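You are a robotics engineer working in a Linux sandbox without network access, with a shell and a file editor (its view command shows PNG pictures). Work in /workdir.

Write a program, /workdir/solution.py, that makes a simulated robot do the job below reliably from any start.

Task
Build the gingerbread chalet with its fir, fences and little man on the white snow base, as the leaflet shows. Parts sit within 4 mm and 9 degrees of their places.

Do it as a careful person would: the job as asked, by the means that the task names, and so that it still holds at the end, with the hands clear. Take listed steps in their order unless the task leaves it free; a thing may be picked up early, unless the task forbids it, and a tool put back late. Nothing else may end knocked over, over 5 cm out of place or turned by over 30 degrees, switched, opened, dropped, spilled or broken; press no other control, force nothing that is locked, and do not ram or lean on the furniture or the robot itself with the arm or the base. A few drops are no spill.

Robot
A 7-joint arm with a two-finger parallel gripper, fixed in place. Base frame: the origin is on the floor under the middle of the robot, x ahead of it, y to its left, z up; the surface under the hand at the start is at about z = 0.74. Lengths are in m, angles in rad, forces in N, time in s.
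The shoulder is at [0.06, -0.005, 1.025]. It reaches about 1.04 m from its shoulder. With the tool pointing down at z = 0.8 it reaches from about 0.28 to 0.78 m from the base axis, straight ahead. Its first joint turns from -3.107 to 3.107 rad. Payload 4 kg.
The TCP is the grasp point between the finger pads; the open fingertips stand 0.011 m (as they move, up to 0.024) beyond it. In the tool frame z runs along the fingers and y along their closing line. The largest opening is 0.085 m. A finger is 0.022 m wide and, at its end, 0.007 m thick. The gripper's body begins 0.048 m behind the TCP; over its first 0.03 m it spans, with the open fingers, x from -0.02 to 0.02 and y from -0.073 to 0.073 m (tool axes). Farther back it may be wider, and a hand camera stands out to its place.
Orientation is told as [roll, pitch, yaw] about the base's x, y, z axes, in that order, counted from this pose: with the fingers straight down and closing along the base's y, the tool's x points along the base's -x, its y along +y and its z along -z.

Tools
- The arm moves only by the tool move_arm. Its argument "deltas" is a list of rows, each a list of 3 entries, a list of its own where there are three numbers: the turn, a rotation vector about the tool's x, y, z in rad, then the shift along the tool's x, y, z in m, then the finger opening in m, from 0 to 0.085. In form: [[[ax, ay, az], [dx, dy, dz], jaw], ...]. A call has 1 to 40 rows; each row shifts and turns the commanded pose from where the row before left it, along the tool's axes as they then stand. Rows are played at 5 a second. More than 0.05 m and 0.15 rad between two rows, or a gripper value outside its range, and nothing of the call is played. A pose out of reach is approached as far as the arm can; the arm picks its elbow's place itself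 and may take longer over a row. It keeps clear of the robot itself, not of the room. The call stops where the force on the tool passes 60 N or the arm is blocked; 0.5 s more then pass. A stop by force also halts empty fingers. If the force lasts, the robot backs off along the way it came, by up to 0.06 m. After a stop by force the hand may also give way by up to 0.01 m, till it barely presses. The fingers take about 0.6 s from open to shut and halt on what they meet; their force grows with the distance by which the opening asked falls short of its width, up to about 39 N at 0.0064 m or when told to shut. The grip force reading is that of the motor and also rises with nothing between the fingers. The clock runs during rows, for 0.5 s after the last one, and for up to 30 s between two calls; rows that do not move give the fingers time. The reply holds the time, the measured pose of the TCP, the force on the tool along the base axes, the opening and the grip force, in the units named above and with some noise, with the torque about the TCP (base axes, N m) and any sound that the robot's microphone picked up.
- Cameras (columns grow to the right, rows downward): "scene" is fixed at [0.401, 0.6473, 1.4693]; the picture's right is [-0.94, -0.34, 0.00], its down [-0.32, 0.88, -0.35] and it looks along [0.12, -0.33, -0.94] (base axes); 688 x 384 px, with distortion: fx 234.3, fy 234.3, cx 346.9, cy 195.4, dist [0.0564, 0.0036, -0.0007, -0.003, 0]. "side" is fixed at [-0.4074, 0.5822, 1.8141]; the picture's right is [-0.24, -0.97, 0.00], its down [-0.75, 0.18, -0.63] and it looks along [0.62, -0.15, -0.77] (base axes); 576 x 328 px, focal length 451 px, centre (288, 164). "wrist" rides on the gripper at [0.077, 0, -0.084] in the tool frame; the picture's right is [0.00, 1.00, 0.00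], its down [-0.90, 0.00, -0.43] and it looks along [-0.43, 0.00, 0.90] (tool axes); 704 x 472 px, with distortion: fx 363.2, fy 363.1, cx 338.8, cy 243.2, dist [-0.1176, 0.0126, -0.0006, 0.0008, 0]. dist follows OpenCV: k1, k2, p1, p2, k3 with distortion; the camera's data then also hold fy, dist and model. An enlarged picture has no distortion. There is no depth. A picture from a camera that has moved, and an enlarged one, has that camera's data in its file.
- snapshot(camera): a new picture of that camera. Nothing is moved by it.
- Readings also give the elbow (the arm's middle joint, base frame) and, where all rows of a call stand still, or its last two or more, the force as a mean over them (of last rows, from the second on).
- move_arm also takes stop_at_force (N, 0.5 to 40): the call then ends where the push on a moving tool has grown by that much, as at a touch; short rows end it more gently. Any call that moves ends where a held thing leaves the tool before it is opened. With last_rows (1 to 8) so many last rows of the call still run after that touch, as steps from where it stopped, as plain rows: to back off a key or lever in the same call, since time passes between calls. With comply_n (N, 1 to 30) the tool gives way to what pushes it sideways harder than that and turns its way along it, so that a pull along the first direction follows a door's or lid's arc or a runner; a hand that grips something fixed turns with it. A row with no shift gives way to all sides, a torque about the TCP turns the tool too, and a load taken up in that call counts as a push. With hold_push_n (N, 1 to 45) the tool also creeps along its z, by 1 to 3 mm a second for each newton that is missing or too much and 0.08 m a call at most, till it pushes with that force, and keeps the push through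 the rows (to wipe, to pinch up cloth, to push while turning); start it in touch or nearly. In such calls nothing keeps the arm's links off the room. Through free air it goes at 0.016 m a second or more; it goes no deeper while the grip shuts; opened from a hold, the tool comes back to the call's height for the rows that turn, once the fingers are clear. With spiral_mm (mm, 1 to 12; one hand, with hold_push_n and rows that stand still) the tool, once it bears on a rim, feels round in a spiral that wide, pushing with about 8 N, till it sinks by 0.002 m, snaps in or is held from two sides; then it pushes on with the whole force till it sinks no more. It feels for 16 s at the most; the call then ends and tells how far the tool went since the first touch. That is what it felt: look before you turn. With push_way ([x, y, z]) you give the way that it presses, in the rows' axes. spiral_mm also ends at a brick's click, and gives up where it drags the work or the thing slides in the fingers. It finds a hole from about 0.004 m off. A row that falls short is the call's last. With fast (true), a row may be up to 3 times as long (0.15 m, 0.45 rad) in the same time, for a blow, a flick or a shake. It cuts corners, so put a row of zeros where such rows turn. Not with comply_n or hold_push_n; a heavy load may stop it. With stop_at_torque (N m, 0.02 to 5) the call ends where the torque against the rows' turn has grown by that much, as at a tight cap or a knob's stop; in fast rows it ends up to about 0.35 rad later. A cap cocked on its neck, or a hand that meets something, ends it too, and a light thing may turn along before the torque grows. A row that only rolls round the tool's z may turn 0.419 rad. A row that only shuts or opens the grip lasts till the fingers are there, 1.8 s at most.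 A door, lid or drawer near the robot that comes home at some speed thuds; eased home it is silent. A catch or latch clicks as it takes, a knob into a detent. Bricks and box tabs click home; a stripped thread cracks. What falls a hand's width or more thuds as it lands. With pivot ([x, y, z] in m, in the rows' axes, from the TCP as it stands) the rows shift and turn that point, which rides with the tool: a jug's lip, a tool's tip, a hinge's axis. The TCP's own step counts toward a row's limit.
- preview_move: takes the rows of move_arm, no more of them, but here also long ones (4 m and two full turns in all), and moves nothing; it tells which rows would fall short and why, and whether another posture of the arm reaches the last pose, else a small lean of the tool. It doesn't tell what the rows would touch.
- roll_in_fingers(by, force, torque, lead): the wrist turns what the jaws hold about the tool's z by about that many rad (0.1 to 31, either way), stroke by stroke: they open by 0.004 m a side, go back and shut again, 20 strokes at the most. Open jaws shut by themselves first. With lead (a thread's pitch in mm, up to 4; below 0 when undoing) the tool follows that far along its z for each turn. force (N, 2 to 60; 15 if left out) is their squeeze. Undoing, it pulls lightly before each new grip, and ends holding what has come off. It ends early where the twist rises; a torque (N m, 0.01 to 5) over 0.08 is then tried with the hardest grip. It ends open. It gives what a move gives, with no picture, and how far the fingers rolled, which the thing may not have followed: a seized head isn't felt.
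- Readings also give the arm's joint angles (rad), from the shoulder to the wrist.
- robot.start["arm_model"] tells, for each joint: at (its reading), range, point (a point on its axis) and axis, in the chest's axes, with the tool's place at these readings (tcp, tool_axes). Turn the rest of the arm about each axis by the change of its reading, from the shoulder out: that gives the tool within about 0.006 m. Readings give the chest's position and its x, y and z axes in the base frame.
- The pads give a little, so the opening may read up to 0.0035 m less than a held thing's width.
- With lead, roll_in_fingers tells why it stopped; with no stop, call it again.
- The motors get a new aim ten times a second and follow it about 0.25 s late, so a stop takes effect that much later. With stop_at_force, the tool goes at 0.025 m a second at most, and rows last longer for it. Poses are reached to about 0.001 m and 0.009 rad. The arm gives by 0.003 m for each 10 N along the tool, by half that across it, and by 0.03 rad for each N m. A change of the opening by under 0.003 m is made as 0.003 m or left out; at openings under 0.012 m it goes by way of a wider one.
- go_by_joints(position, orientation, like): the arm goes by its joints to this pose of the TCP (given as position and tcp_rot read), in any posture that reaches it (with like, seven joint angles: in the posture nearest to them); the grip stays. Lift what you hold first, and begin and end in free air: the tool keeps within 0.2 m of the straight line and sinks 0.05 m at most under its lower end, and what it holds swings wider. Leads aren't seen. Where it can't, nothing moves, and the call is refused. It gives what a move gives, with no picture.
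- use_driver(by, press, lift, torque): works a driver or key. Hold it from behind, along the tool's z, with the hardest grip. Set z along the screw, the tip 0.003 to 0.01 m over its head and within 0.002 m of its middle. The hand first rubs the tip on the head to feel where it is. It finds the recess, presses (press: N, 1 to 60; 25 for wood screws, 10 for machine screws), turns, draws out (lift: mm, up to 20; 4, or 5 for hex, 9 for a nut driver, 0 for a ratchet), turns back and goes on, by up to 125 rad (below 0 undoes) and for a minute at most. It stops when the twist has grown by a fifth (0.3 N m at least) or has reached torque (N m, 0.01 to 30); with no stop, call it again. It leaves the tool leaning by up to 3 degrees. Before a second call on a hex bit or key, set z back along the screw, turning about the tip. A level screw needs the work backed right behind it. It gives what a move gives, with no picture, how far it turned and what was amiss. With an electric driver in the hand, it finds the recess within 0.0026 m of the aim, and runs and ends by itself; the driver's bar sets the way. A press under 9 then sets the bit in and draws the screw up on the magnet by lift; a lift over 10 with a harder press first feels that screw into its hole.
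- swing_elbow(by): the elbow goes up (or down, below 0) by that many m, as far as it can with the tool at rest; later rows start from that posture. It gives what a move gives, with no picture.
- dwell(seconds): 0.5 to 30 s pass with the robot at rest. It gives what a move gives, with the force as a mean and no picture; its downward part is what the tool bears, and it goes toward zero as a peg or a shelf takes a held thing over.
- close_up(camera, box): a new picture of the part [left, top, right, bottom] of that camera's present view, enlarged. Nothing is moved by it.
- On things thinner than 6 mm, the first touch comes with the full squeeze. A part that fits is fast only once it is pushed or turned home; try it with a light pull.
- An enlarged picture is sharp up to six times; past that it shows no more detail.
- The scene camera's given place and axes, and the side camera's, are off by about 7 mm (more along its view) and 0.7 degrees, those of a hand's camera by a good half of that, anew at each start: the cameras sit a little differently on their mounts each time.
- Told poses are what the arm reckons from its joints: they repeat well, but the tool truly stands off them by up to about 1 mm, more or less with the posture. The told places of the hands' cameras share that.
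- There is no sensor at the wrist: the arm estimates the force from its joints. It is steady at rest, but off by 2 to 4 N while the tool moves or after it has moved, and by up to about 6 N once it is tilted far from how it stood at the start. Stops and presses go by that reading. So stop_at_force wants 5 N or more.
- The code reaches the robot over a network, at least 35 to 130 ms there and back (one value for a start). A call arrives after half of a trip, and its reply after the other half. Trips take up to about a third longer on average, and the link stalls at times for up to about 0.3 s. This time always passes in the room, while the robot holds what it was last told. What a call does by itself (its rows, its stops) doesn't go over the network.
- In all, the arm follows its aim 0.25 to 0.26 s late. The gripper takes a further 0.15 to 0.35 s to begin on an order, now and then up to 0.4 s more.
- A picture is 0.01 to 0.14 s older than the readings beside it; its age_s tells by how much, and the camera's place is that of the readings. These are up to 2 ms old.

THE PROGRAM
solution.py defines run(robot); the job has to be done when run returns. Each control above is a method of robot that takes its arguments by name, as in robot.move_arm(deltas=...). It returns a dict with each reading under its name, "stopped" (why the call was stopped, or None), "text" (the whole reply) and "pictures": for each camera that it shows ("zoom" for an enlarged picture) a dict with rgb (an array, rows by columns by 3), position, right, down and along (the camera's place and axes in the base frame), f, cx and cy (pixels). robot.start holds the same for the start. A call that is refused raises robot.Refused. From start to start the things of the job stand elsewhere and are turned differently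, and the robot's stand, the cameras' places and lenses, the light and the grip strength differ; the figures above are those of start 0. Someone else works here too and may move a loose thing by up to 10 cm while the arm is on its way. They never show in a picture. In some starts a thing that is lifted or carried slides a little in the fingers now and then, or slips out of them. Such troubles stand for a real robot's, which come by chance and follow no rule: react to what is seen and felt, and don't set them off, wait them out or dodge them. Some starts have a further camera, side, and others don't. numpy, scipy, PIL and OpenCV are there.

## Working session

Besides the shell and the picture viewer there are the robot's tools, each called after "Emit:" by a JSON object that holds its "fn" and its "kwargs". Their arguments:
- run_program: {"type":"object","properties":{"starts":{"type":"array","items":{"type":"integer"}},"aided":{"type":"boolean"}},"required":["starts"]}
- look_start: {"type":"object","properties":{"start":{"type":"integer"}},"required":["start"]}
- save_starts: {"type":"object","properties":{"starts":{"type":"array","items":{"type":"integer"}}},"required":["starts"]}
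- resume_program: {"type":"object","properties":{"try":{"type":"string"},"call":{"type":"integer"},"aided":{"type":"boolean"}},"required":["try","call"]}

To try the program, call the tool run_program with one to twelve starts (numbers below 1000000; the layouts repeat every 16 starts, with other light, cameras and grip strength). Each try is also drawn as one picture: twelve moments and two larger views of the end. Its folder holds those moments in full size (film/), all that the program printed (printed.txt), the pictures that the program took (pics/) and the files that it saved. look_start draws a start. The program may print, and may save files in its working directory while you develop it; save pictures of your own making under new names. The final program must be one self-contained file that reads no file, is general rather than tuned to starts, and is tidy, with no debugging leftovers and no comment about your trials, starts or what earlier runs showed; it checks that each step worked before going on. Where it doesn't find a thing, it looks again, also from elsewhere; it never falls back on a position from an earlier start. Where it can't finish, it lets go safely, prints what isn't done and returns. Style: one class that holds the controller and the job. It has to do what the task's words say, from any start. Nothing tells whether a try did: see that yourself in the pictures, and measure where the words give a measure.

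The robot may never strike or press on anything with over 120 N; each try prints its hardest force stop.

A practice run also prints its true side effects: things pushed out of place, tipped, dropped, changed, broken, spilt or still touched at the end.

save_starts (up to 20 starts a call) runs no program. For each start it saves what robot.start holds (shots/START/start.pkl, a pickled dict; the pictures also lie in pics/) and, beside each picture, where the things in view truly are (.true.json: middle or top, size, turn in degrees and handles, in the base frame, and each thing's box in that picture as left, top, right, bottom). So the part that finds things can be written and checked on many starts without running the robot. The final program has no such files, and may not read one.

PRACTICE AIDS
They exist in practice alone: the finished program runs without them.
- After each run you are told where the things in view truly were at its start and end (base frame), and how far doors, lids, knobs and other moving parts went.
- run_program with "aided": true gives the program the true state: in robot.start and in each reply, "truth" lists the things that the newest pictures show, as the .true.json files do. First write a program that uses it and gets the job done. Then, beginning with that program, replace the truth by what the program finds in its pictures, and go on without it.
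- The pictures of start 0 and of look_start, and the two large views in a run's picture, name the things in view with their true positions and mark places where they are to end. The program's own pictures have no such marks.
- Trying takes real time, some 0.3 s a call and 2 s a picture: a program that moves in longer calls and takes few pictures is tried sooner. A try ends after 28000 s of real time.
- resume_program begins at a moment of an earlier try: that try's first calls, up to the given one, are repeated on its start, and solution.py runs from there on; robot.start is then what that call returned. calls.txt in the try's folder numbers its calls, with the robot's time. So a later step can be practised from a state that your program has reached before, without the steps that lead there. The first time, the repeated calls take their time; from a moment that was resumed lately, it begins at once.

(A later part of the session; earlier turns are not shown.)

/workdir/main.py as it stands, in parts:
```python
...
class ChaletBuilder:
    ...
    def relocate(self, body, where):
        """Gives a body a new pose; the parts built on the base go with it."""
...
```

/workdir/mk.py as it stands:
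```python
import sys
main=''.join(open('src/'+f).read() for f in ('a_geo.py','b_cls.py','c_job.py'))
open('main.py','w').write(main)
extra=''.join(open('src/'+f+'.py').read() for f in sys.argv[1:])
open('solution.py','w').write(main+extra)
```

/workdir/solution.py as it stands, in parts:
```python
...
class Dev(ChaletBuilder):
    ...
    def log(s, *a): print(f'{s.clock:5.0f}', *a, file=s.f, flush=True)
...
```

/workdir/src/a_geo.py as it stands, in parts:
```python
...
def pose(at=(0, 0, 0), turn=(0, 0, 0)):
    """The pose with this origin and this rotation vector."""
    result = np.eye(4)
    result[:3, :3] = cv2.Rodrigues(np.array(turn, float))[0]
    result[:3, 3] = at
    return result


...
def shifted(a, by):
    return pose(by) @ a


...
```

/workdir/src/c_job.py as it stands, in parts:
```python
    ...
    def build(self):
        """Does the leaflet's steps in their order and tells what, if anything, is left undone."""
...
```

Emit:
{"fn": "run_program", "kwargs": {"starts": [48,49,50,51,52,53,54,55,56,57,61,63]}}

```text
start 48: the program ran to its end; ended at 1095 s after 748 calls; force stops 0; side effects: none; picture: runs/044_start48/film.png
truly, at the start (base frame, m): snow base middle [0.442, 0.343, 0.765], turned -45.0 degrees; gingerbread gable middle [0.322, 0.506, 0.805], turned -45.0 degrees; gingerbread wall middle [0.244, 0.428, 0.781], turned -45.0 degrees; gingerbread roof middle [0.223, 0.576, 0.791], turned -45.0 degrees; white chocolate fence middle [0.619, 0.095, 0.772], turned -45.0 degrees; gingerbread gable middle [0.361, 0.544, 0.805], turned -45.0 degrees; gingerbread wall middle [0.283, 0.467, 0.781], turned -45.0 degrees; gingerbread roof middle [0.265, 0.619, 0.791], turned -45.0 degrees; white chocolate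 fence middle [0.658, 0.134, 0.772], turned -45.0 degrees; candy stick middle [0.173, 0.527, 0.766], turned -116.0 degrees; chocolate door middle [0.697, 0.173, 0.779], turned -45.0 degrees; fir half with a split top middle [0.594, 0.233, 0.79], turned -45.0 degrees; fir half with a split foot middle [0.633, 0.272, 0.799], turned -45.0 degrees; gingerbread man middle [0.534, 0.173, 0.787], turned -45.0 degrees; chalet board middle [0.435, 0.336, 0.752], turned -45.0 degrees
truly, at the end (base frame, m): snow base middle [0.442, 0.343, 0.765], turned -45.0 degrees; gingerbread gable middle [0.471, 0.413, 0.819], turned 135.0 degrees; gingerbread wall middle [0.471, 0.357, 0.795], turned -135.0 degrees; gingerbread roof middle [0.465, 0.363, 0.847], turned 45.0 degrees; white chocolate fence middle [0.338, 0.349, 0.786], turned -45.0 degrees; gingerbread gable middle [0.414, 0.357, 0.819], turned 135.0 degrees; gingerbread wall middle [0.413, 0.414, 0.795], turned -135.0 degrees; gingerbread roof middle [0.421, 0.408, 0.847], turned -135.0 degrees; white chocolate fence middle [0.405, 0.281, 0.786], turned -45.0 degrees; candy stick middle [0.443, 0.385, 0.88], turned 135.0 degrees; chocolate door middle [0.405, 0.347, 0.793], turned -45.0 degrees; fir half with a split top middle [0.522, 0.312, 0.804], turned -45.0 degrees; fir half with a split foot middle [0.522, 0.312, 0.813], turned 45.0 degrees; gingerbread man middle [0.462, 0.252, 0.801], turned -45.0 degrees; chalet board middle [0.435, 0.336, 0.752], turned -45.0 degrees; chalet leaflet middle [0.624, 0.587, 0.873], turned -51.0 degrees
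The chalet is built.

start 49: the program ran to its end; ended at 1026 s after 659 calls; force stops 0; side effects: none; picture: runs/044_start49/film.png
truly, at the start (base frame, m): snow base middle [0.582, 0.332, 0.765], turned -44.0 degrees; gingerbread gable middle [0.46, 0.494, 0.805], turned -44.0 degrees; gingerbread wall middle [0.383, 0.415, 0.781], turned -44.0 degrees; gingerbread roof middle [0.361, 0.563, 0.791], turned -44.0 degrees; white chocolate fence middle [0.761, 0.086, 0.772], turned -44.0 degrees; gingerbread gable middle [0.499, 0.533, 0.805], turned -44.0 degrees; gingerbread wall middle [0.422, 0.454, 0.781], turned -44.0 degrees; gingerbread roof middle [0.403, 0.606, 0.791], turned -44.0 degrees; white chocolate fence middle [0.8, 0.126, 0.772], turned -44.0 degrees; candy stick middle [0.312, 0.513, 0.766], turned -115.0 degrees; chocolate door middle [0.838, 0.165, 0.779], turned -44.0 degrees; fir half with a split top middle [0.735, 0.224, 0.79], turned -44.0 degrees; fir half with a split foot middle [0.774, 0.263, 0.799], turned -44.0 degrees; gingerbread man middle [0.676, 0.163, 0.787], turned -44.0 degrees
truly, at the end (base frame, m): snow base middle [0.582, 0.332, 0.765], turned -44.0 degrees; gingerbread gable middle [0.554, 0.346, 0.819], turned 136.0 degrees; gingerbread wall middle [0.611, 0.347, 0.795], turned -134.0 degrees; gingerbread roof middle [0.56, 0.398, 0.847], turned -134.0 degrees; white chocolate fence middle [0.478, 0.337, 0.786], turned -44.0 degrees; gingerbread gable middle [0.61, 0.404, 0.819], turned 136.0 degrees; gingerbread wall middle [0.554, 0.404, 0.795], turned -134.0 degrees; gingerbread roof middle [0.604, 0.353, 0.847], turned 46.0 degrees; white chocolate fence middle [0.546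, 0.27, 0.786], turned -44.0 degrees; candy stick middle [0.582, 0.375, 0.88], turned 136.0 degrees; chocolate door middle [0.544, 0.336, 0.793], turned -44.0 degrees; fir half with a split top middle [0.662, 0.303, 0.804], turned -44.0 degrees; fir half with a split foot middle [0.663, 0.302, 0.813], turned 46.0 degrees; gingerbread man middle [0.603, 0.242, 0.801], turned -44.0 degrees; chalet board middle [0.575, 0.325, 0.752], turned -44.0 degrees; chalet leaflet middle [0.803, 0.539, 0.873], turned -49.0 degrees
The chalet is built.

start 50: the program ran to its end; ended at 1022 s after 611 calls; force stops 0; side effects: none; picture: runs/044_start50/film.png
truly, at the start (base frame, m): snow base middle [0.484, -0.096, 0.765], turned 171.0 degrees; gingerbread gable middle [0.535, 0.08, 0.805], turned -90.0 degrees; gingerbread wall middle [0.425, 0.08, 0.781], turned -90.0 degrees; gingerbread roof middle [0.515, 0.2, 0.791], turned -90.0 degrees; white chocolate fence middle [0.455, -0.42, 0.772], turned -90.0 degrees; gingerbread gable middle [0.59, 0.08, 0.805], turned -90.0 degrees; gingerbread wall middle [0.48, 0.08, 0.781], turned -90.0 degrees; gingerbread roof middle [0.575, 0.2, 0.791], turned -90.0 degrees; white chocolate fence middle [0.51, -0.42, 0.772], turned -90.0 degrees; candy stick middle [0.445, 0.2, 0.766], turned -102.0 degrees; chocolate door middle [0.565, -0.42, 0.779], turned -90.0 degrees; fir half with a split top middle [0.535, -0.305, 0.79], turned -90.0 degrees; fir half with a split foot middle [0.59, -0.305, 0.799], turned -90.0 degrees; gingerbread man middle [0.45, -0.305, 0.787], turned -90.0 degrees
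truly, at the end (base frame, m): snow base middle [0.484, -0.096, 0.765], turned 171.0 degrees; gingerbread gable middle [0.503, -0.17, 0.819], turned 171.0 degrees; gingerbread wall middle [0.549, -0.137, 0.795], turned 81.0 degrees; gingerbread roof middle [0.54, -0.137, 0.847], turned 81.0 degrees; white chocolate fence middle [0.572, -0.039, 0.786], turned 171.0 degrees; gingerbread gable middle [0.515, -0.091, 0.819], turned 171.0 degrees; gingerbread wall middle [0.469, -0.124, 0.795], turned 81.0 degrees; gingerbread roof middle [0.478, -0.126, 0.847], turned -99.0 degrees; white chocolate fence middle [0.478, -0.024, 0.786], turned 171.0 degrees; candy stick middle [0.509, -0.13, 0.88], turned 37.0 degrees; chocolate door middle [0.517, -0.078, 0.793], turned 172.0 degrees; fir half with a split top middle [0.401, -0.118, 0.804], turned -9.0 degrees; fir half with a split foot middle [0.401, -0.119, 0.813], turned -99.0 degrees; gingerbread man middle [0.415, -0.035, 0.801], turned 171.0 degrees; chalet board middle [0.495, -0.12, 0.752], turned -90.0 degrees; chalet leaflet middle [0.797, -0.04, 0.873], turned -92.0 degrees
The chalet is built.

start 51: the program ran to its end; ended at 1042 s after 636 calls; force stops 0; side effects: none; picture: runs/044_start51/film.png
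truly, at the start (base frame, m): snow base middle [0.537, 0.368, 0.765], turned -129.0 degrees; gingerbread gable middle [0.407, 0.563, 0.805], turned -46.0 degrees; gingerbread wall middle [0.328, 0.486, 0.781], turned -46.0 degrees; gingerbread roof middle [0.31, 0.635, 0.791], turned -46.0 degrees; white chocolate fence middle [0.697, 0.147, 0.772], turned -46.0 degrees; gingerbread gable middle [0.447, 0.601, 0.805], turned -46.0 degrees; gingerbread wall middle [0.368, 0.524, 0.781], turned -46.0 degrees; gingerbread roof middle [0.353, 0.677, 0.791], turned -46.0 degrees; white chocolate fence middle [0.736, 0.185, 0.772], turned -46.0 degrees; candy stick middle [0.259, 0.587, 0.766], turned -116.0 degrees; chocolate door middle [0.776, 0.224, 0.779], turned -46.0 degrees; fir half with a split top middle [0.674, 0.285, 0.79], turned -46.0 degrees; fir half with a split foot middle [0.714, 0.324, 0.799], turned -46.0 degrees; gingerbread man middle [0.613, 0.226, 0.787], turned -46.0 degrees
truly, at the end (base frame, m): snow base middle [0.537, 0.368, 0.765], turned -129.0 degrees; gingerbread gable middle [0.61, 0.347, 0.819], turned -129.0 degrees; gingerbread wall middle [0.554, 0.341, 0.795], turned 141.0 degrees; gingerbread roof middle [0.599, 0.396, 0.847], turned 141.0 degrees; white chocolate fence middle [0.53, 0.473, 0.786], turned -129.0 degrees; gingerbread gable middle [0.547, 0.398, 0.819], turned 51.0 degrees; gingerbread wall middle [0.604, 0.404, 0.795], turned 142.0 degrees; gingerbread roof middle [0.559, 0.347, 0.847], turned -39.0 degrees; white chocolate fence middle [0.471, 0.398, 0.786], turned -129.0 degrees; candy stick middle [0.579, 0.372, 0.88], turned 156.0 degrees; chocolate door middle [0.537, 0.405, 0.793], turned -129.0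 degrees; fir half with a split top middle [0.515, 0.285, 0.804], turned 52.0 degrees; fir half with a split foot middle [0.515, 0.285, 0.813], turned 142.0 degrees; gingerbread man middle [0.449, 0.339, 0.801], turned -129.0 degrees; chalet board middle [0.517, 0.391, 0.752], turned -46.0 degrees; chalet leaflet middle [0.714, 0.64, 0.873], turned -55.0 degrees
The chalet is built.

start 52: the program ran to its end; ended at 1034 s after 720 calls; force stops 0; side effects: none; picture: runs/044_start52/film.png
truly, at the start (base frame, m): snow base middle [0.444, 0.34, 0.765], turned 37.0 degrees; gingerbread gable middle [0.299, 0.527, 0.805], turned -45.0 degrees; gingerbread wall middle [0.222, 0.449, 0.781], turned -45.0 degrees; gingerbread roof middle [0.199, 0.597, 0.791], turned -45.0 degrees; white chocolate fence middle [0.599, 0.119, 0.772], turned -45.0 degrees; gingerbread gable middle [0.337, 0.567, 0.805], turned -45.0 degrees; gingerbread wall middle [0.26, 0.488, 0.781], turned -45.0 degrees; gingerbread roof middle [0.241, 0.64, 0.791], turned -45.0 degrees; white chocolate fence middle [0.637, 0.159, 0.772], turned -45.0 degrees; candy stick middle [0.15, 0.548, 0.766], turned -127.0 degrees; chocolate door middle [0.676, 0.198, 0.779], turned -45.0 degrees; fir half with a split top middle [0.573, 0.257, 0.79], turned -45.0 degrees; fir half with a split foot middle [0.612, 0.296, 0.799], turned -45.0 degrees; gingerbread man middle [0.513, 0.197, 0.787], turned -45.0 degrees; chalet board middle [0.413, 0.359, 0.752], turned -45.0 degrees
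truly, at the end (base frame, m): snow base middle [0.444, 0.34, 0.765], turned 37.0 degrees; gingerbread gable middle [0.378, 0.378, 0.819], turned -143.0 degrees; gingerbread wall middle [0.434, 0.371, 0.795], turned -53.0 degrees; gingerbread roof middle [0.427, 0.365, 0.847], turned 127.0 degrees; white chocolate fence middle [0.424, 0.237, 0.786], turned 37.0 degrees; gingerbread gable middle [0.426, 0.314, 0.819], turned -143.0 degrees; gingerbread wall middle [0.37, 0.322, 0.795], turned -53.0 degrees; gingerbread roof middle [0.376, 0.328, 0.847], turned -53.0 degrees; white chocolate fence middle [0.501, 0.295, 0.786], turned 37.0 degrees; candy stick middle [0.402, 0.346, 0.88], turned -39.0 degrees; chocolate door middle [0.434, 0.303, 0.793], turned 37.0 degrees; fir half with a split top middle [0.485, 0.415, 0.804], turned 37.0 degrees; fir half with a split foot middle [0.486, 0.415, 0.813], turned 127.0 degrees; gingerbread man middle [0.537, 0.347, 0.801], turned 37.0 degrees; chalet board middle [0.413, 0.359, 0.752], turned -45.0 degrees; chalet leaflet middle [0.627, 0.58, 0.873], turned -55.0 degrees
The chalet is built.

start 53: the program ran to its end; ended at 1259 s after 839 calls; force stops 0; side effects: none; picture: runs/044_start53/film.png
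truly, at the start (base frame, m): snow base middle [0.501, 0.054, 0.765], turned -8.0 degrees; gingerbread gable middle [0.531, 0.219, 0.805], turned -90.0 degrees; gingerbread wall middle [0.421, 0.219, 0.781], turned -90.0 degrees; gingerbread roof middle [0.511, 0.339, 0.791], turned -90.0 degrees; white chocolate fence middle [0.451, -0.281, 0.772], turned -90.0 degrees; gingerbread gable middle [0.586, 0.219, 0.805], turned -90.0 degrees; gingerbread wall middle [0.476, 0.219, 0.781], turned -90.0 degrees; gingerbread roof middle [0.571, 0.339, 0.791], turned -90.0 degrees; white chocolate fence middle [0.506, -0.281, 0.772], turned -90.0 degrees; candy stick middle [0.441, 0.339, 0.766], turned -152.0 degrees; chocolate door middle [0.561, -0.281, 0.779], turned -90.0 degrees; fir half with a split top middle [0.531, -0.166, 0.79], turned -90.0 degrees; fir half with a split foot middle [0.586, -0.166, 0.799], turned -90.0 degrees; gingerbread man middle [0.446, -0.166, 0.787], turned -90.0 degrees; chalet board middle [0.491, 0.019, 0.752], turned -90.0 degrees; chalet leaflet middle [0.755, 0.111, 0.873], turned -89.0 degrees
truly, at the end (base frame, m): snow base middle [0.501, 0.054, 0.765], turned -8.0 degrees; gingerbread gable middle [0.481, 0.127, 0.819], turned 172.0 degrees; gingerbread wall middle [0.515, 0.082, 0.795], turned -98.0 degrees; gingerbread roof middle [0.506, 0.084, 0.847], turned 82.0 degrees; white chocolate fence middle [0.414, -0.005, 0.786], turned -8.0 degrees; gingerbread gable middle [0.47, 0.048, 0.819], turned 172.0 degrees; gingerbread wall middle [0.435, 0.094, 0.795], turned -98.0 degrees; gingerbread roof middle [0.444, 0.092, 0.847], turned -98.0 degrees; white chocolate fence middle [0.509, -0.018, 0.786], turned -8.0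 degrees; candy stick middle [0.476, 0.089, 0.88], turned -89.0 degrees; chocolate door middle [0.468, 0.035, 0.793], turned -8.0 degrees; fir half with a split top middle [0.582, 0.078, 0.804], turned -8.0 degrees; fir half with a split foot middle [0.583, 0.077, 0.813], turned 82.0 degrees; gingerbread man middle [0.571, -0.007, 0.801], turned -8.0 degrees; chalet leaflet middle [0.755, 0.111, 0.873], turned -89.0 degrees; chalet board middle [0.491, 0.019, 0.752], turned -90.0 degrees
The chalet is built.

start 54: the program ran to its end; ended at 999 s after 640 calls; force stops 0; side effects: none; picture: runs/044_start54/film.png
truly, at the start (base frame, m): snow base middle [0.407, 0.449, 0.765], turned -45.0 degrees; gingerbread gable middle [0.286, 0.612, 0.805], turned -45.0 degrees; gingerbread wall middle [0.209, 0.534, 0.781], turned -45.0 degrees; gingerbread roof middle [0.187, 0.682, 0.791], turned -45.0 degrees; white chocolate fence middle [0.583, 0.202, 0.772], turned -45.0 degrees; gingerbread gable middle [0.325, 0.651, 0.805], turned -45.0 degrees; gingerbread wall middle [0.247, 0.573, 0.781], turned -45.0 degrees; gingerbread roof middle [0.23, 0.725, 0.791], turned -45.0 degrees; white chocolate fence middle [0.622, 0.24, 0.772], turned -45.0 degrees; candy stick middle [0.138, 0.633, 0.766], turned -116.0 degrees; chocolate door middle [0.661, 0.279, 0.779], turned -45.0 degrees; fir half with a split top middle [0.559, 0.339, 0.79], turned -45.0 degrees; fir half with a split foot middle [0.598, 0.378, 0.799], turned -45.0 degrees; gingerbread man middle [0.499, 0.279, 0.787], turned -45.0 degrees; chalet board middle [0.4, 0.442, 0.752], turned -45.0 degrees
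truly, at the end (base frame, m): snow base middle [0.406, 0.449, 0.765], turned -45.0 degrees; gingerbread gable middle [0.435, 0.52, 0.819], turned -45.0 degrees; gingerbread wall middle [0.435, 0.463, 0.795], turned -135.0 degrees; gingerbread roof middle [0.429, 0.47, 0.847], turned 45.0 degrees; white chocolate fence middle [0.301, 0.455, 0.786], turned -45.0 degrees; gingerbread gable middle [0.378, 0.463, 0.819], turned -45.0 degrees; gingerbread wall middle [0.378, 0.52, 0.795], turned -135.0 degrees; gingerbread roof middle [0.385, 0.514, 0.847], turned -135.0 degrees; white chocolate fence middle [0.369, 0.387, 0.786], turned -45.0 degrees; candy stick middle [0.406, 0.492, 0.88], turned 135.0 degrees; chocolate door middle [0.369, 0.454, 0.793], turned -45.0 degrees; fir half with a split top middle [0.486, 0.419, 0.804], turned -45.0 degrees; fir half with a split foot middle [0.486, 0.419, 0.813], turned 45.0 degrees; gingerbread man middle [0.427, 0.359, 0.801], turned -45.0 degrees; chalet board middle [0.399, 0.442, 0.752], turned -45.0 degrees; chalet leaflet middle [0.659, 0.613, 0.873], turned -49.0 degrees
The chalet is built.

start 55: the program ran to its end; ended at 978 s after 628 calls; force stops 0; side effects: none; picture: runs/044_start55/film.png
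truly, at the start (base frame, m): snow base middle [0.499, -0.216, 0.765], turned -87.0 degrees; gingerbread gable middle [0.521, -0.015, 0.805], turned -87.0 degrees; gingerbread wall middle [0.411, -0.019, 0.781], turned -87.0 degrees; gingerbread roof middle [0.495, 0.104, 0.791], turned -87.0 degrees; white chocolate fence middle [0.463, -0.518, 0.772], turned -87.0 degrees; gingerbread gable middle [0.576, -0.012, 0.805], turned -87.0 degrees; gingerbread wall middle [0.466, -0.017, 0.781], turned -87.0 degrees; gingerbread roof middle [0.555, 0.107, 0.791], turned -87.0 degrees; white chocolate fence middle [0.518, -0.515, 0.772], turned -87.0 degrees; candy stick middle [0.425, 0.101, 0.766], turned -158.0 degrees; chocolate door middle [0.573, -0.513, 0.779], turned -87.0 degrees; fir half with a split top middle [0.538, -0.399, 0.79], turned -87.0 degrees; fir half with a split foot middle [0.593, -0.397, 0.799], turned -87.0 degrees; gingerbread man middle [0.453, -0.403, 0.787], turned -87.0 degrees; chalet board middle [0.49, -0.216, 0.752], turned -87.0 degrees
truly, at the end (base frame, m): snow base middle [0.499, -0.216, 0.765], turned -87.0 degrees; gingerbread gable middle [0.568, -0.182, 0.819], turned -87.0 degrees; gingerbread wall middle [0.53, -0.224, 0.795], turned 3.0 degrees; gingerbread roof middle [0.527, -0.153, 0.847], turned -177.0 degrees; white chocolate fence middle [0.426, -0.14, 0.786], turned -87.0 degrees; gingerbread gable middle [0.488, -0.186, 0.819], turned -87.0 degrees; gingerbread wall middle [0.526, -0.144, 0.795], turned 3.0 degrees; gingerbread roof middle [0.53, -0.215, 0.847], turned 3.0 degrees; white chocolate fence middle [0.43, -0.236, 0.786], turned -88.0 degrees; candy stick middle [0.529, -0.184, 0.88], turned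 -87.0 degrees; chocolate door middle [0.475, -0.187, 0.793], turned -87.0 degrees; fir half with a split top middle [0.538, -0.292, 0.804], turned -87.0 degrees; fir half with a split foot middle [0.538, -0.292, 0.813], turned 3.0 degrees; gingerbread man middle [0.453, -0.296, 0.801], turned -87.0 degrees; chalet board middle [0.49, -0.216, 0.752], turned -87.0 degrees; chalet leaflet middle [0.782, -0.268, 0.873], turned -87.0 degrees
The chalet is built.

start 56: the program ran to its end; ended at 931 s after 613 calls; force stops 0; side effects: none; picture: runs/044_start56/film.png
truly, at the start (base frame, m): snow base middle [0.442, 0.343, 0.765], turned -45.0 degrees; gingerbread gable middle [0.322, 0.506, 0.805], turned -45.0 degrees; gingerbread wall middle [0.244, 0.428, 0.781], turned -45.0 degrees; gingerbread roof middle [0.223, 0.576, 0.791], turned -45.0 degrees; white chocolate fence middle [0.619, 0.095, 0.772], turned -45.0 degrees; gingerbread gable middle [0.361, 0.544, 0.805], turned -45.0 degrees; gingerbread wall middle [0.283, 0.467, 0.781], turned -45.0 degrees; gingerbread roof middle [0.265, 0.619, 0.791], turned -45.0 degrees; white chocolate fence middle [0.658, 0.134, 0.772], turned -45.0 degrees; candy stick middle [0.173, 0.527, 0.766], turned -116.0 degrees; chocolate door middle [0.697, 0.173, 0.779], turned -45.0 degrees; fir half with a split top middle [0.594, 0.233, 0.79], turned -45.0 degrees; fir half with a split foot middle [0.633, 0.272, 0.799], turned -45.0 degrees; gingerbread man middle [0.534, 0.173, 0.787], turned -45.0 degrees; chalet board middle [0.435, 0.336, 0.752], turned -45.0 degrees
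truly, at the end (base frame, m): snow base middle [0.442, 0.343, 0.765], turned -45.0 degrees; gingerbread gable middle [0.47, 0.414, 0.819], turned 135.0 degrees; gingerbread wall middle [0.47, 0.358, 0.795], turned -135.0 degrees; gingerbread roof middle [0.464, 0.363, 0.847], turned 45.0 degrees; white chocolate fence middle [0.338, 0.348, 0.786], turned -45.0 degrees; gingerbread gable middle [0.414, 0.357, 0.819], turned 135.0 degrees; gingerbread wall middle [0.414, 0.415, 0.795], turned -135.0 degrees; gingerbread roof middle [0.42, 0.408, 0.847], turned -135.0 degrees; white chocolate fence middle [0.405, 0.281, 0.786], turned -45.0 degrees; candy stick middle [0.442, 0.385, 0.88], turned 135.0 degrees; chocolate door middle [0.404, 0.347, 0.793], turned -45.0 degrees; fir half with a split top middle [0.522, 0.312, 0.804], turned -45.0 degrees; fir half with a split foot middle [0.521, 0.312, 0.813], turned 45.0 degrees; gingerbread man middle [0.461, 0.253, 0.801], turned -45.0 degrees; chalet board middle [0.435, 0.336, 0.752], turned -45.0 degrees; chalet leaflet middle [0.668, 0.546, 0.873], turned -31.0 degrees
The chalet is built.

start 57: the program ran to its end; ended at 1042 s after 662 calls; force stops 0; side effects: none; picture: runs/044_start57/film.png
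truly, at the start (base frame, m): snow base middle [0.592, 0.358, 0.765], turned -43.0 degrees; gingerbread gable middle [0.449, 0.514, 0.805], turned -45.0 degrees; gingerbread wall middle [0.371, 0.437, 0.781], turned -45.0 degrees; gingerbread roof middle [0.35, 0.585, 0.791], turned -45.0 degrees; white chocolate fence middle [0.745, 0.104, 0.772], turned -45.0 degrees; gingerbread gable middle [0.488, 0.553, 0.805], turned -45.0 degrees; gingerbread wall middle [0.41, 0.476, 0.781], turned -45.0 degrees; gingerbread roof middle [0.393, 0.628, 0.791], turned -45.0 degrees; white chocolate fence middle [0.784, 0.143, 0.772], turned -45.0 degrees; candy stick middle [0.301, 0.536, 0.766], turned -127.0 degrees; chocolate door middle [0.823, 0.182, 0.779], turned -45.0 degrees; fir half with a split top middle [0.721, 0.242, 0.79], turned -45.0 degrees; fir half with a split foot middle [0.76, 0.281, 0.799], turned -45.0 degrees; gingerbread man middle [0.661, 0.182, 0.787], turned -45.0 degrees; chalet board middle [0.562, 0.345, 0.752], turned -45.0 degrees
truly, at the end (base frame, m): snow base middle [0.592, 0.358, 0.765], turned -43.0 degrees; gingerbread gable middle [0.618, 0.43, 0.819], turned 137.0 degrees; gingerbread wall middle [0.621, 0.374, 0.795], turned -132.0 degrees; gingerbread roof middle [0.568, 0.422, 0.847], turned -133.0 degrees; white chocolate fence middle [0.487, 0.36, 0.786], turned -43.0 degrees; gingerbread gable middle [0.563, 0.371, 0.819], turned 137.0 degrees; gingerbread wall middle [0.562, 0.428, 0.795], turned -132.0 degrees; gingerbread roof middle [0.614, 0.38, 0.847], turned 47.0 degrees; white chocolate fence middle [0.559, 0.294, 0.786], turned -43.0 degrees; candy stick middle [0.591, 0.401, 0.88], turned -153.0 degrees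; chocolate door middle [0.555, 0.361, 0.793], turned -42.0 degrees; fir half with a split top middle [0.674, 0.331, 0.804], turned -42.0 degrees; fir half with a split foot middle [0.674, 0.331, 0.813], turned 48.0 degrees; gingerbread man middle [0.615, 0.268, 0.801], turned -43.0 degrees; chalet board middle [0.562, 0.345, 0.752], turned -45.0 degrees; chalet leaflet middle [0.742, 0.617, 0.873], turned -29.0 degrees
The chalet is built.

start 61: the program ran to its end; ended at 961 s after 640 calls; force stops 0; side effects: none; picture: runs/044_start61/film.png
truly, at the start (base frame, m): snow base middle [0.497, 0.328, 0.765], turned -148.0 degrees; gingerbread gable middle [0.398, 0.498, 0.805], turned -45.0 degrees; gingerbread wall middle [0.32, 0.42, 0.781], turned -45.0 degrees; gingerbread roof middle [0.299, 0.569, 0.791], turned -45.0 degrees; white chocolate fence middle [0.695, 0.088, 0.772], turned -45.0 degrees; gingerbread gable middle [0.437, 0.537, 0.805], turned -45.0 degrees; gingerbread wall middle [0.359, 0.459, 0.781], turned -45.0 degrees; gingerbread roof middle [0.341, 0.611, 0.791], turned -45.0 degrees; white chocolate fence middle [0.734, 0.127, 0.772], turned -45.0 degrees; candy stick middle [0.249, 0.519, 0.766], turned -65.0 degrees; chocolate door middle [0.773, 0.166, 0.779], turned -45.0 degrees; fir half with a split top middle [0.67, 0.226, 0.79], turned -45.0 degrees; fir half with a split foot middle [0.709, 0.265, 0.799], turned -45.0 degrees; gingerbread man middle [0.61, 0.166, 0.787], turned -45.0 degrees
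truly, at the end (base frame, m): snow base middle [0.497, 0.328, 0.765], turned -148.0 degrees; gingerbread gable middle [0.56, 0.284, 0.819], turned -148.0 degrees; gingerbread wall middle [0.504, 0.298, 0.795], turned -58.0 degrees; gingerbread roof middle [0.566, 0.335, 0.847], turned 122.0 degrees; white chocolate fence middle [0.527, 0.429, 0.786], turned -148.0 degrees; gingerbread gable middle [0.518, 0.353, 0.819], turned -148.0 degrees; gingerbread wall middle [0.573, 0.34, 0.795], turned -58.0 degrees; gingerbread roof middle [0.512, 0.302, 0.847], turned -58.0 degrees; white chocolate fence middle [0.445, 0.379, 0.786], turned -149.0 degrees; candy stick middle [0.538, 0.319, 0.88], turned -148.0 degrees; chocolate door middle [0.51, 0.365, 0.793], turned -148.0 degrees; fir half with a split top middle [0.449, 0.257, 0.804], turned 32.0 degrees; fir half with a split foot middle [0.449, 0.257, 0.813], turned 122.0 degrees; gingerbread man middle [0.404, 0.33, 0.801], turned -148.0 degrees; chalet board middle [0.511, 0.328, 0.752], turned -45.0 degrees
The chalet is built.

start 63: the program ran to its end; ended at 1262 s after 876 calls; force stops 0; side effects: none; picture: runs/044_start63/film.png
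truly, at the start (base frame, m): snow base middle [0.442, 0.484, 0.765], turned -45.0 degrees; gingerbread gable middle [0.322, 0.647, 0.805], turned -45.0 degrees; gingerbread wall middle [0.244, 0.569, 0.781], turned -45.0 degrees; gingerbread roof middle [0.223, 0.718, 0.791], turned -45.0 degrees; white chocolate fence middle [0.619, 0.237, 0.772], turned -45.0 degrees; gingerbread gable middle [0.361, 0.686, 0.805], turned -45.0 degrees; gingerbread wall middle [0.283, 0.608, 0.781], turned -45.0 degrees; gingerbread roof middle [0.265, 0.76, 0.791], turned -45.0 degrees; white chocolate fence middle [0.658, 0.276, 0.772], turned -45.0 degrees; candy stick middle [0.173, 0.668, 0.766], turned -116.0 degrees; chocolate door middle [0.697, 0.315, 0.779], turned -45.0 degrees; fir half with a split top middle [0.594, 0.375, 0.79], turned -45.0 degrees; fir half with a split foot middle [0.633, 0.414, 0.799], turned -45.0 degrees; gingerbread man middle [0.534, 0.315, 0.787], turned -45.0 degrees
truly, at the end (base frame, m): snow base middle [0.442, 0.484, 0.765], turned -45.0 degrees; gingerbread gable middle [0.414, 0.499, 0.819], turned -45.0 degrees; gingerbread wall middle [0.471, 0.499, 0.795], turned -135.0 degrees; gingerbread roof middle [0.419, 0.549, 0.847], turned -135.0 degrees; white chocolate fence middle [0.337, 0.49, 0.786], turned -45.0 degrees; gingerbread gable middle [0.47, 0.556, 0.819], turned -45.0 degrees; gingerbread wall middle [0.414, 0.555, 0.795], turned -135.0 degrees; gingerbread roof middle [0.464, 0.505, 0.847], turned 45.0 degrees; white chocolate fence middle [0.405, 0.422, 0.786], turned -45.0 degrees; candy stick middle [0.442, 0.527, 0.88], turned -45.0 degrees; chocolate door middle [0.404, 0.489, 0.793], turned -46.0 degrees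; fir half with a split top middle [0.522, 0.454, 0.804], turned -45.0 degrees; fir half with a split foot middle [0.522, 0.454, 0.813], turned 45.0 degrees; gingerbread man middle [0.461, 0.394, 0.801], turned -45.0 degrees; chalet board middle [0.435, 0.477, 0.752], turned -45.0 degrees; chalet leaflet middle [0.699, 0.639, 0.873], turned -45.0 degrees
The chalet is built.
```

```bash
cd /workdir && cp solution.py sol_044.py && cp -r src src_bak12 && cat > t42.py <<'EOF'
import re,glob,sys,collections,numpy as np
rows=collections.defaultdict(list)
for f in sorted(sum([glob.glob(f'runs/{r}_start*/log.txt') for r in sys.argv[1:]],[])):
    kind=None;h=None;onb=None
    for l in open(f):
        m=re.search(r'PUT c\d+ (\w+) (\w+)',l)
        if m: kind,onb=m.group(1),m.group(2)=='True';h=None
        m=re.search(r'THREAD c\d+ ([\d.]+)',l)
        if m: h=float(m.group(1))
        if 'THREAD ->' in l: h=None
        m=re.search(r'went_in (\w+) .* lag (\S+) (\S+)',l)
        if m: rows[(kind,onb,h)].append((float(m[3]),m[1]=='True',f[14:16],float(m[2])))
for k,v in rows.items():
    ok=np.array([a[0] for a in v if a[1]])
    print(*k,len(v),np.percentile(ok,[50,90,100]).round(1) if len(ok) else '', 'big',[(a[0],a[2]) for a in v if a[1] and a[0]>1.8],'fail',[(a[3],a[0],a[2]) for a in v if not a[1]])
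EOF
python3 t42.py 044 | sed "s/'//g" | cut -c1-300; for s in runs/044_start*; do echo $s $(grep -E "PICK ->|PUT ->|FIND|TEXT|grasp" $s/log.txt | grep -E "False|TEXT" | cut -c1-60 | awk '{print $1,$2,$3,$4,$5}' | tr '\n' ';' | cut -c1-400); done
```

```text
gable True 12.0 24 [0.2 0.9 1.9] big [(1.9, 54)] fail []
gable True None 24 [0.2 0.8 2.4] big [(2.4, 53)] fail []
wall True 88.0 24 [-0.   0.3  1.3] big [] fail []
wall True 72.0 24 [0.  0.6 1.1] big [] fail []
wall True 12.0 26 [0.2 0.6 1.7] big [] fail [(5.7, 6.3, 54), (5.1, 5.6, 54)]
wall True None 24 [0.  0.8 1. ] big [] fail []
door True 12.0 12 [-0.2  0.2  0.6] big [] fail []
door True None 12 [0.  0.8 0.8] big [] fail []
roof True 11.5 24 [0.3 0.7 1. ] big [] fail []
roof True None 24 [0.2 0.9 1.6] big [] fail []
roof False 8.0 16 [-0.2  0.   0.5] big [] fail []
roof False None 16 [-0.   0.4  0.7] big [] fail []
candy True None 12 [0.3 1.1 1.2] big [] fail []
lower_fir True 12.0 12 [0.4 0.7 1. ] big [] fail []
lower_fir True None 12 [0.2 0.8 1. ] big [] fail []
upper_fir True 76.0 12 [0.1 0.3 0.4] big [] fail []
upper_fir True 43.0 12 [-0.2  0.3  0.3] big [] fail []
upper_fir True 32.0 12 [0.  0.4 0.7] big [] fail []
upper_fir True 12.0 12 [0.2 0.7 0.7] big [] fail []
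upper_fir True None 12 [0.  0.5 1.1] big [] fail []
fence True 12.0 24 [-0.2  0.5  1. ] big [] fail []
fence True None 24 [-0.2  0.4  0.9] big [] fail []
man True 12.0 12 [0.4 0.9 1.1] big [] fail []
man True None 12 [0.2 0.6 0.8] big [] fail []
runs/044_start48 444 PICK -> False ;558 TEXT stopped in row;584 TEXT stopped in row;590 TEXT stopped in row;593 TEXT stopped in row;600 TEXT stopped in row;
runs/044_start49
runs/044_start50
runs/044_start51 492 PICK -> False ;
runs/044_start52 977 PICK -> False ;
runs/044_start53
runs/044_start54
runs/044_start55 548 TEXT stopped in row;
runs/044_start56
runs/044_start57
runs/044_start61
runs/044_start63 177 PICK -> False ;
```

View /workdir/runs/044_start63/film.png

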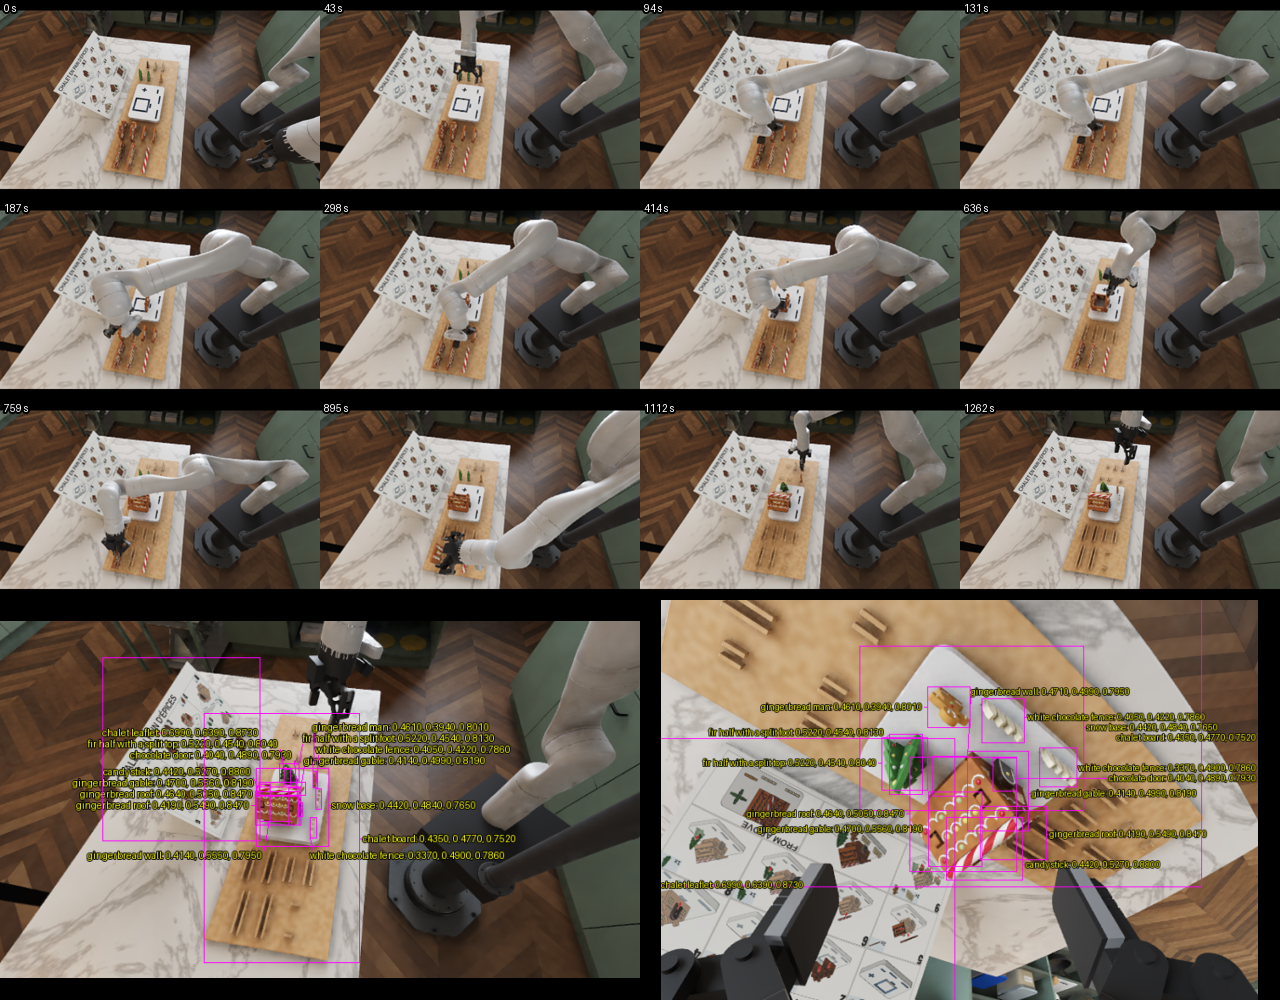

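```bash
cd /workdir && for s in 48 51 52 63; do echo "== $s"; grep -B6 -A3 "PICK -> False" runs/044_start$s/log.txt | cut -c1-200; done; echo; grep -A1 "TEXT" runs/044_start48/log.txt runs/044_start55/log.txt -h | cut -c1-260; grep -B8 -A8 -m1 "went_in False" runs/044_start54/log.txt | grep -v fit | cut -c1-150
```

```text
== 48
  427 fit108 L[55] roof 0.90/191 [0.68 -0.49 -0.85][1 -7 -3]
  427   filled 0.63
  427 FIND c268 roof True 0.31 [0.68 -0.49 -0.85][1 -7 -3]
  427 BRING c268 roof True
  427 PICK c268 roof [10 62 0] [-0.64 -0.77 0.00] [0.77 -0.64 0.00] cost 5.23 False real 615
  444 fit109 L[56] roof 0.35/173 [0.00 -0.00 -0.87][4 -2 -0]
  444 PICK -> False
  462 fit110 L[57] roof 0.90/216 [1.37 -0.51 -0.50][-3 3 2]
  462   filled 0.75
  462 FIND c279 roof True 0.38 [1.37 -0.51 -0.50][-3 3 2]
== 51
  478 fit109 L[55] roof 0.84/197 [-0.38 -0.02 -0.03][3 0 -0]
  478   filled 0.82
  478 FIND c311 roof True 0.10 [-0.38 -0.02 -0.03][3 0 -0]
  478 BRING c311 roof True
  478 PICK c311 roof [10 62 0] [-0.64 -0.77 0.00] [0.77 -0.64 0.00] cost 5.20 False real 692
  492 fit110 L[56] roof 0.47/202 [-0.00 0.00 -0.83][8 3 -0]
  492 PICK -> False
  511 fit111 L[57] roof 0.88/206 [0.69 -0.21 -0.54][-2 2 1]
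  511   filled 0.80
  511 FIND c322 roof True 0.23 [0.69 -0.21 -0.54][-2 2 1]
== 52
  969 fit223 L[106, 107] fence 0.94/189 [1.07 -1.01 1.26][-5 3 6]
  969   filled 1.00
  969 FIND c672 fence True 0.45 [1.04 -0.97 1.22][-3 3 5]
  969 BRING c672 fence True
  969 PICK c672 man [0 59 0] [0.00 -1.00 0.00] [1.00 0.00 -0.00] cost 0.01 True real 1379
  977 fit224 L[108] man 0.49/80 [0.74 -0.01 -0.20][4 -4 -0]
  977 PICK -> False
  978 fit225 L[109] man 0.78/81 [0.35 -0.51 -0.29][2 -9 -3]
  978   filled 0.95
  978 FIND c679 man True 0.18 [0.35 -0.51 -0.29][2 -9 -3]
== 63
  168 fit24 L[16] gable 0.93/133 [0.45 -0.18 -0.26][5 -3 -1]
  168   filled 0.88
  168 FIND c130 gable True 0.14 [0.45 -0.18 -0.26][5 -3 -1]
  168 BRING c130 gable True
  168 PICK c130 gable [2 87 0] [-0.34 -0.94 0.00] [0.94 -0.34 0.00] cost 0.44 True real 261
  177 fit25 L[17] gable 0.50/143 [0.30 -0.01 1.64][-18 2 0]
  177 PICK -> False
  189 fit26 L[18] gable 0.97/146 [0.06 -0.82 -0.44][-1 -1 -3]
  189   filled 0.81
  189 FIND c140 gable True 0.25 [0.06 -0.82 -0.44][-1 -1 -3]

  558 TEXT stopped in row 1: the held thing left the tool; the commanded pose is now the measured one | None []
  558  mv c330 False [273.1 458.7 817.2] err  F [-3.9 -0.1 -1.4] gap 80.1 2.4 {}
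  584 TEXT stopped in row 1: the held thing left the tool; the commanded pose is now the measured one | None []
  584  mv c354 False [272.7 458.3 816.5] err  F [-3.4 -0.6 -1.8] gap 85.2 0.0 {}
  590 TEXT stopped in row 1: the held thing left the tool; the commanded pose is now the measured one | None []
  590  mv c358 False [272.5 458.4 816.9] err  F [-2.8 -0.2 -1.7] gap 77.2 1.1 {}
  593 TEXT stopped in row 1: the held thing left the tool; the commanded pose is now the measured one | None []
  593  mv c360 False [272.6 458.3 817.3] err  F [-2.8 -0.4 -1.7] gap 85.2 1.2 {}
  600 TEXT stopped in row 1: the held thing left the tool; the commanded pose is now the measured one | None []
  600  mv c366 False [272.4 458.3 817.8] err  F [-2.4 -0.6 -1.8] gap 76.8 1.2 {}
--
  548 TEXT stopped in row 1: the held thing left the tool; the commanded pose is now the measured one | None []
  548  mv c328 False [477.1 -17.7 818.8] err  F [1.2 1.3 -0.1] gap 77.3 1.6 {}
  233  went_in True [0.02 66.17 0.51][-4 4 0] lag 0.1 0.2
  233  THREAD -> True
  233  THREAD c165 12.0
  237  settle 0 [0.1 0.0 0.3] [2 2 -1] F [-0.2 -2.5 -0.4]
  242  watch [0.37 3.83 -0.15][-1 -0 8] F [-0.2 -1.9 3.2] 9.7/3.4
  242  went_in False [0.06 12.00 1.57][-6 1 7] lag 5.7 6.3
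  244  watch [-0.20 -0.04 -0.02][-0 -0 -7] F [-0.3 -1.4 -2.2] 9.7/3.7
  246  settle 0 [-0.0 0.4 0.3] [-3 -3 -0] F [0.9 -2.1 0.0]
  251  watch [-0.07 3.02 0.40][3 -6 -5] F [1.4 -2.0 3.8] 9.7/3.7
```

```bash
cd /workdir && cat > src/exp8.py <<'EOF'

class Faulty(Dev):
    done = set()
    def bring(s, part, place):
        if part.kind == 'door' and 'base' not in s.done:
            s.done.add('base'); s.log('FAULT base'); s.relocate(s.base, s.base.pose @ pose((40, -45, 0), (0, 0, 0.15)))
        if part.kind == 'man' and 'man' not in s.done:
            s.done.add('man'); s.log('FAULT man'); part.pose = shifted(part.pose, s.board.pose[:3, :3] @ (45, -55, 0)) @ pose(turn=(0, 0.3, 0))
        return super().bring(part, place)
    def threading(s, part, goal, tight, aside):
        if part.kind == 'upper_fir' and goal.place is not None and 'fir' not in s.done:
            s.done.add('fir'); s.log('FAULT fir'); aside = aside + (2.6, 0, 0)
        if part.kind == 'door' and goal.place is not None and 'door' not in s.done:
            s.done.add('door'); s.log('FAULT door'); aside = aside + (0, 0, 3)
        return super().threading(part, goal, tight, aside)
def run(robot):
    c = Faulty(robot); c.done = set()
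    try: c.build()
    except Exception: c.log(traceback.format_exc()); print(traceback.format_exc()[-600:])
    c.log('END', f'real {time.time() - c.t0:.0f}')
EOF
python3 mk.py dev exp8
```

```text
(no output)
```

Emit:
{"fn": "run_program", "kwargs": {"starts": [58,59,60]}}

```text
start 58: the program ran to its end; ended at 1497 s after 1010 calls; force stops 0; side effects: none; picture: runs/045_start58/film.png
truly, at the start (base frame, m): snow base middle [0.412, 0.464, 0.765], turned 61.0 degrees; gingerbread gable middle [0.293, 0.6, 0.805], turned -44.0 degrees; gingerbread wall middle [0.216, 0.522, 0.781], turned -44.0 degrees; gingerbread roof middle [0.194, 0.67, 0.791], turned -44.0 degrees; white chocolate fence middle [0.594, 0.193, 0.772], turned -44.0 degrees; gingerbread gable middle [0.332, 0.64, 0.805], turned -44.0 degrees; gingerbread wall middle [0.255, 0.561, 0.781], turned -44.0 degrees; gingerbread roof middle [0.236, 0.713, 0.791], turned -44.0 degrees; white chocolate fence middle [0.633, 0.232, 0.772], turned -44.0 degrees; candy stick middle [0.145, 0.62, 0.766], turned -119.0 degrees; chocolate door middle [0.671, 0.272, 0.779], turned -44.0 degrees; fir half with a split top middle [0.568, 0.331, 0.79], turned -44.0 degrees; fir half with a split foot middle [0.607, 0.37, 0.799], turned -44.0 degrees; gingerbread man middle [0.508, 0.27, 0.787], turned -44.0 degrees; chalet board middle [0.408, 0.432, 0.752], turned -44.0 degrees
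truly, at the end (base frame, m): snow base middle [0.412, 0.464, 0.765], turned 61.0 degrees; gingerbread gable middle [0.336, 0.471, 0.819], turned -119.0 degrees; gingerbread wall middle [0.391, 0.488, 0.795], turned 152.0 degrees; gingerbread roof middle [0.386, 0.479, 0.847], turned 151.0 degrees; white chocolate fence middle [0.436, 0.363, 0.786], turned 61.0 degrees; gingerbread gable middle [0.406, 0.433, 0.819], turned -119.0 degrees; gingerbread wall middle [0.352, 0.417, 0.795], turned 151.0 degrees; gingerbread roof middle [0.356, 0.425, 0.847], turned -29.0 degrees; white chocolate fence middle [0.482, 0.446, 0.786], turned 61.0 degrees; candy stick middle [0.371, 0.452, 0.88], turned -90.0 degrees; chocolate door middle [0.418, 0.427, 0.793], turned 61.0 degrees; fir half with a split top middle [0.418, 0.55, 0.804], turned 61.0 degrees; fir half with a split foot middle [0.418, 0.55, 0.813], turned -28.0 degrees; gingerbread man middle [0.493, 0.509, 0.801], turned 62.0 degrees; chalet board middle [0.408, 0.432, 0.752], turned -44.0 degrees; chalet leaflet middle [0.679, 0.581, 0.873], turned -40.0 degrees
The chalet is built.

start 59: the program ran to its end; ended at 1128 s after 743 calls; force stops 0; side effects: none; picture: runs/045_start59/film.png
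truly, at the start (base frame, m): snow base middle [0.471, 0.306, 0.765], turned -44.0 degrees; gingerbread gable middle [0.347, 0.465, 0.805], turned -44.0 degrees; gingerbread wall middle [0.271, 0.386, 0.781], turned -44.0 degrees; gingerbread roof middle [0.246, 0.533, 0.791], turned -44.0 degrees; white chocolate fence middle [0.654, 0.063, 0.772], turned -44.0 degrees; gingerbread gable middle [0.385, 0.505, 0.805], turned -44.0 degrees; gingerbread wall middle [0.309, 0.425, 0.781], turned -44.0 degrees; gingerbread roof middle [0.287, 0.577, 0.791], turned -44.0 degrees; white chocolate fence middle [0.692, 0.102, 0.772], turned -44.0 degrees; candy stick middle [0.198, 0.483, 0.766], turned -114.0 degrees; chocolate door middle [0.73, 0.142, 0.779], turned -44.0 degrees; fir half with a split top middle [0.626, 0.2, 0.79], turned -44.0 degrees; fir half with a split foot middle [0.663, 0.24, 0.799], turned -44.0 degrees; gingerbread man middle [0.567, 0.138, 0.787], turned -44.0 degrees; chalet board middle [0.464, 0.298, 0.752], turned -44.0 degrees; chalet leaflet middle [0.638, 0.579, 0.873], turned -57.0 degrees
truly, at the end (base frame, m): snow base middle [0.471, 0.306, 0.765], turned -44.0 degrees; gingerbread gable middle [0.497, 0.377, 0.819], turned 136.0 degrees; gingerbread wall middle [0.498, 0.319, 0.795], turned -134.0 degrees; gingerbread roof middle [0.447, 0.371, 0.847], turned -134.0 degrees; white chocolate fence middle [0.366, 0.309, 0.786], turned -43.0 degrees; gingerbread gable middle [0.441, 0.319, 0.819], turned 136.0 degrees; gingerbread wall middle [0.441, 0.377, 0.795], turned -134.0 degrees; gingerbread roof middle [0.493, 0.327, 0.847], turned 46.0 degrees; white chocolate fence middle [0.435, 0.243, 0.786], turned -44.0 degrees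; candy stick middle [0.47, 0.349, 0.88], turned 137.0 degrees; chocolate door middle [0.433, 0.31, 0.793], turned -43.0 degrees; fir half with a split top middle [0.551, 0.277, 0.804], turned -43.0 degrees; fir half with a split foot middle [0.551, 0.277, 0.813], turned 47.0 degrees; gingerbread man middle [0.493, 0.216, 0.801], turned -43.0 degrees; chalet board middle [0.464, 0.298, 0.752], turned -44.0 degrees
The chalet is built.

start 60: the program ran to its end; ended at 1200 s after 722 calls; force stops 0; side effects: none; picture: runs/045_start60/film.png
truly, at the start (base frame, m): snow base middle [0.535, 0.27, 0.765], turned 43.0 degrees; gingerbread gable middle [0.406, 0.483, 0.805], turned -46.0 degrees; gingerbread wall middle [0.327, 0.407, 0.781], turned -46.0 degrees; gingerbread roof middle [0.308, 0.556, 0.791], turned -46.0 degrees; white chocolate fence middle [0.695, 0.068, 0.772], turned -46.0 degrees; gingerbread gable middle [0.446, 0.522, 0.805], turned -46.0 degrees; gingerbread wall middle [0.366, 0.445, 0.781], turned -46.0 degrees; gingerbread roof middle [0.351, 0.598, 0.791], turned -46.0 degrees; white chocolate fence middle [0.735, 0.106, 0.772], turned -46.0 degrees; candy stick middle [0.258, 0.507, 0.766], turned -60.0 degrees; chocolate door middle [0.775, 0.144, 0.779], turned -46.0 degrees; fir half with a split top middle [0.673, 0.206, 0.79], turned -46.0 degrees; fir half with a split foot middle [0.713, 0.245, 0.799], turned -46.0 degrees; gingerbread man middle [0.612, 0.147, 0.787], turned -46.0 degrees; chalet board middle [0.516, 0.312, 0.752], turned -46.0 degrees
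truly, at the end (base frame, m): snow base middle [0.535, 0.27, 0.765], turned 43.0 degrees; gingerbread gable middle [0.465, 0.301, 0.819], turned -137.0 degrees; gingerbread wall middle [0.462, 0.245, 0.795], turned 133.0 degrees; gingerbread roof middle [0.516, 0.293, 0.847], turned 133.0 degrees; white chocolate fence middle [0.526, 0.166, 0.786], turned 43.0 degrees; gingerbread gable middle [0.52, 0.243, 0.819], turned -137.0 degrees; gingerbread wall middle [0.522, 0.3, 0.795], turned 133.0 degrees; gingerbread roof middle [0.469, 0.251, 0.847], turned -47.0 degrees; white chocolate fence middle [0.596, 0.231, 0.786], turned 43.0 degrees; candy stick middle [0.493, 0.272, 0.88], turned -137.0 degrees; chocolate door middle [0.529, 0.232, 0.793], turned 43.0 degrees; fir half with a split top middle [0.568, 0.35, 0.804], turned 43.0 degrees; fir half with a split foot middle [0.568, 0.35, 0.813], turned -47.0 degrees; gingerbread man middle [0.626, 0.287, 0.801], turned 43.0 degrees; chalet board middle [0.516, 0.312, 0.752], turned -46.0 degrees; chalet leaflet middle [0.76, 0.481, 0.873], turned -47.0 degrees
The chalet is built.
```

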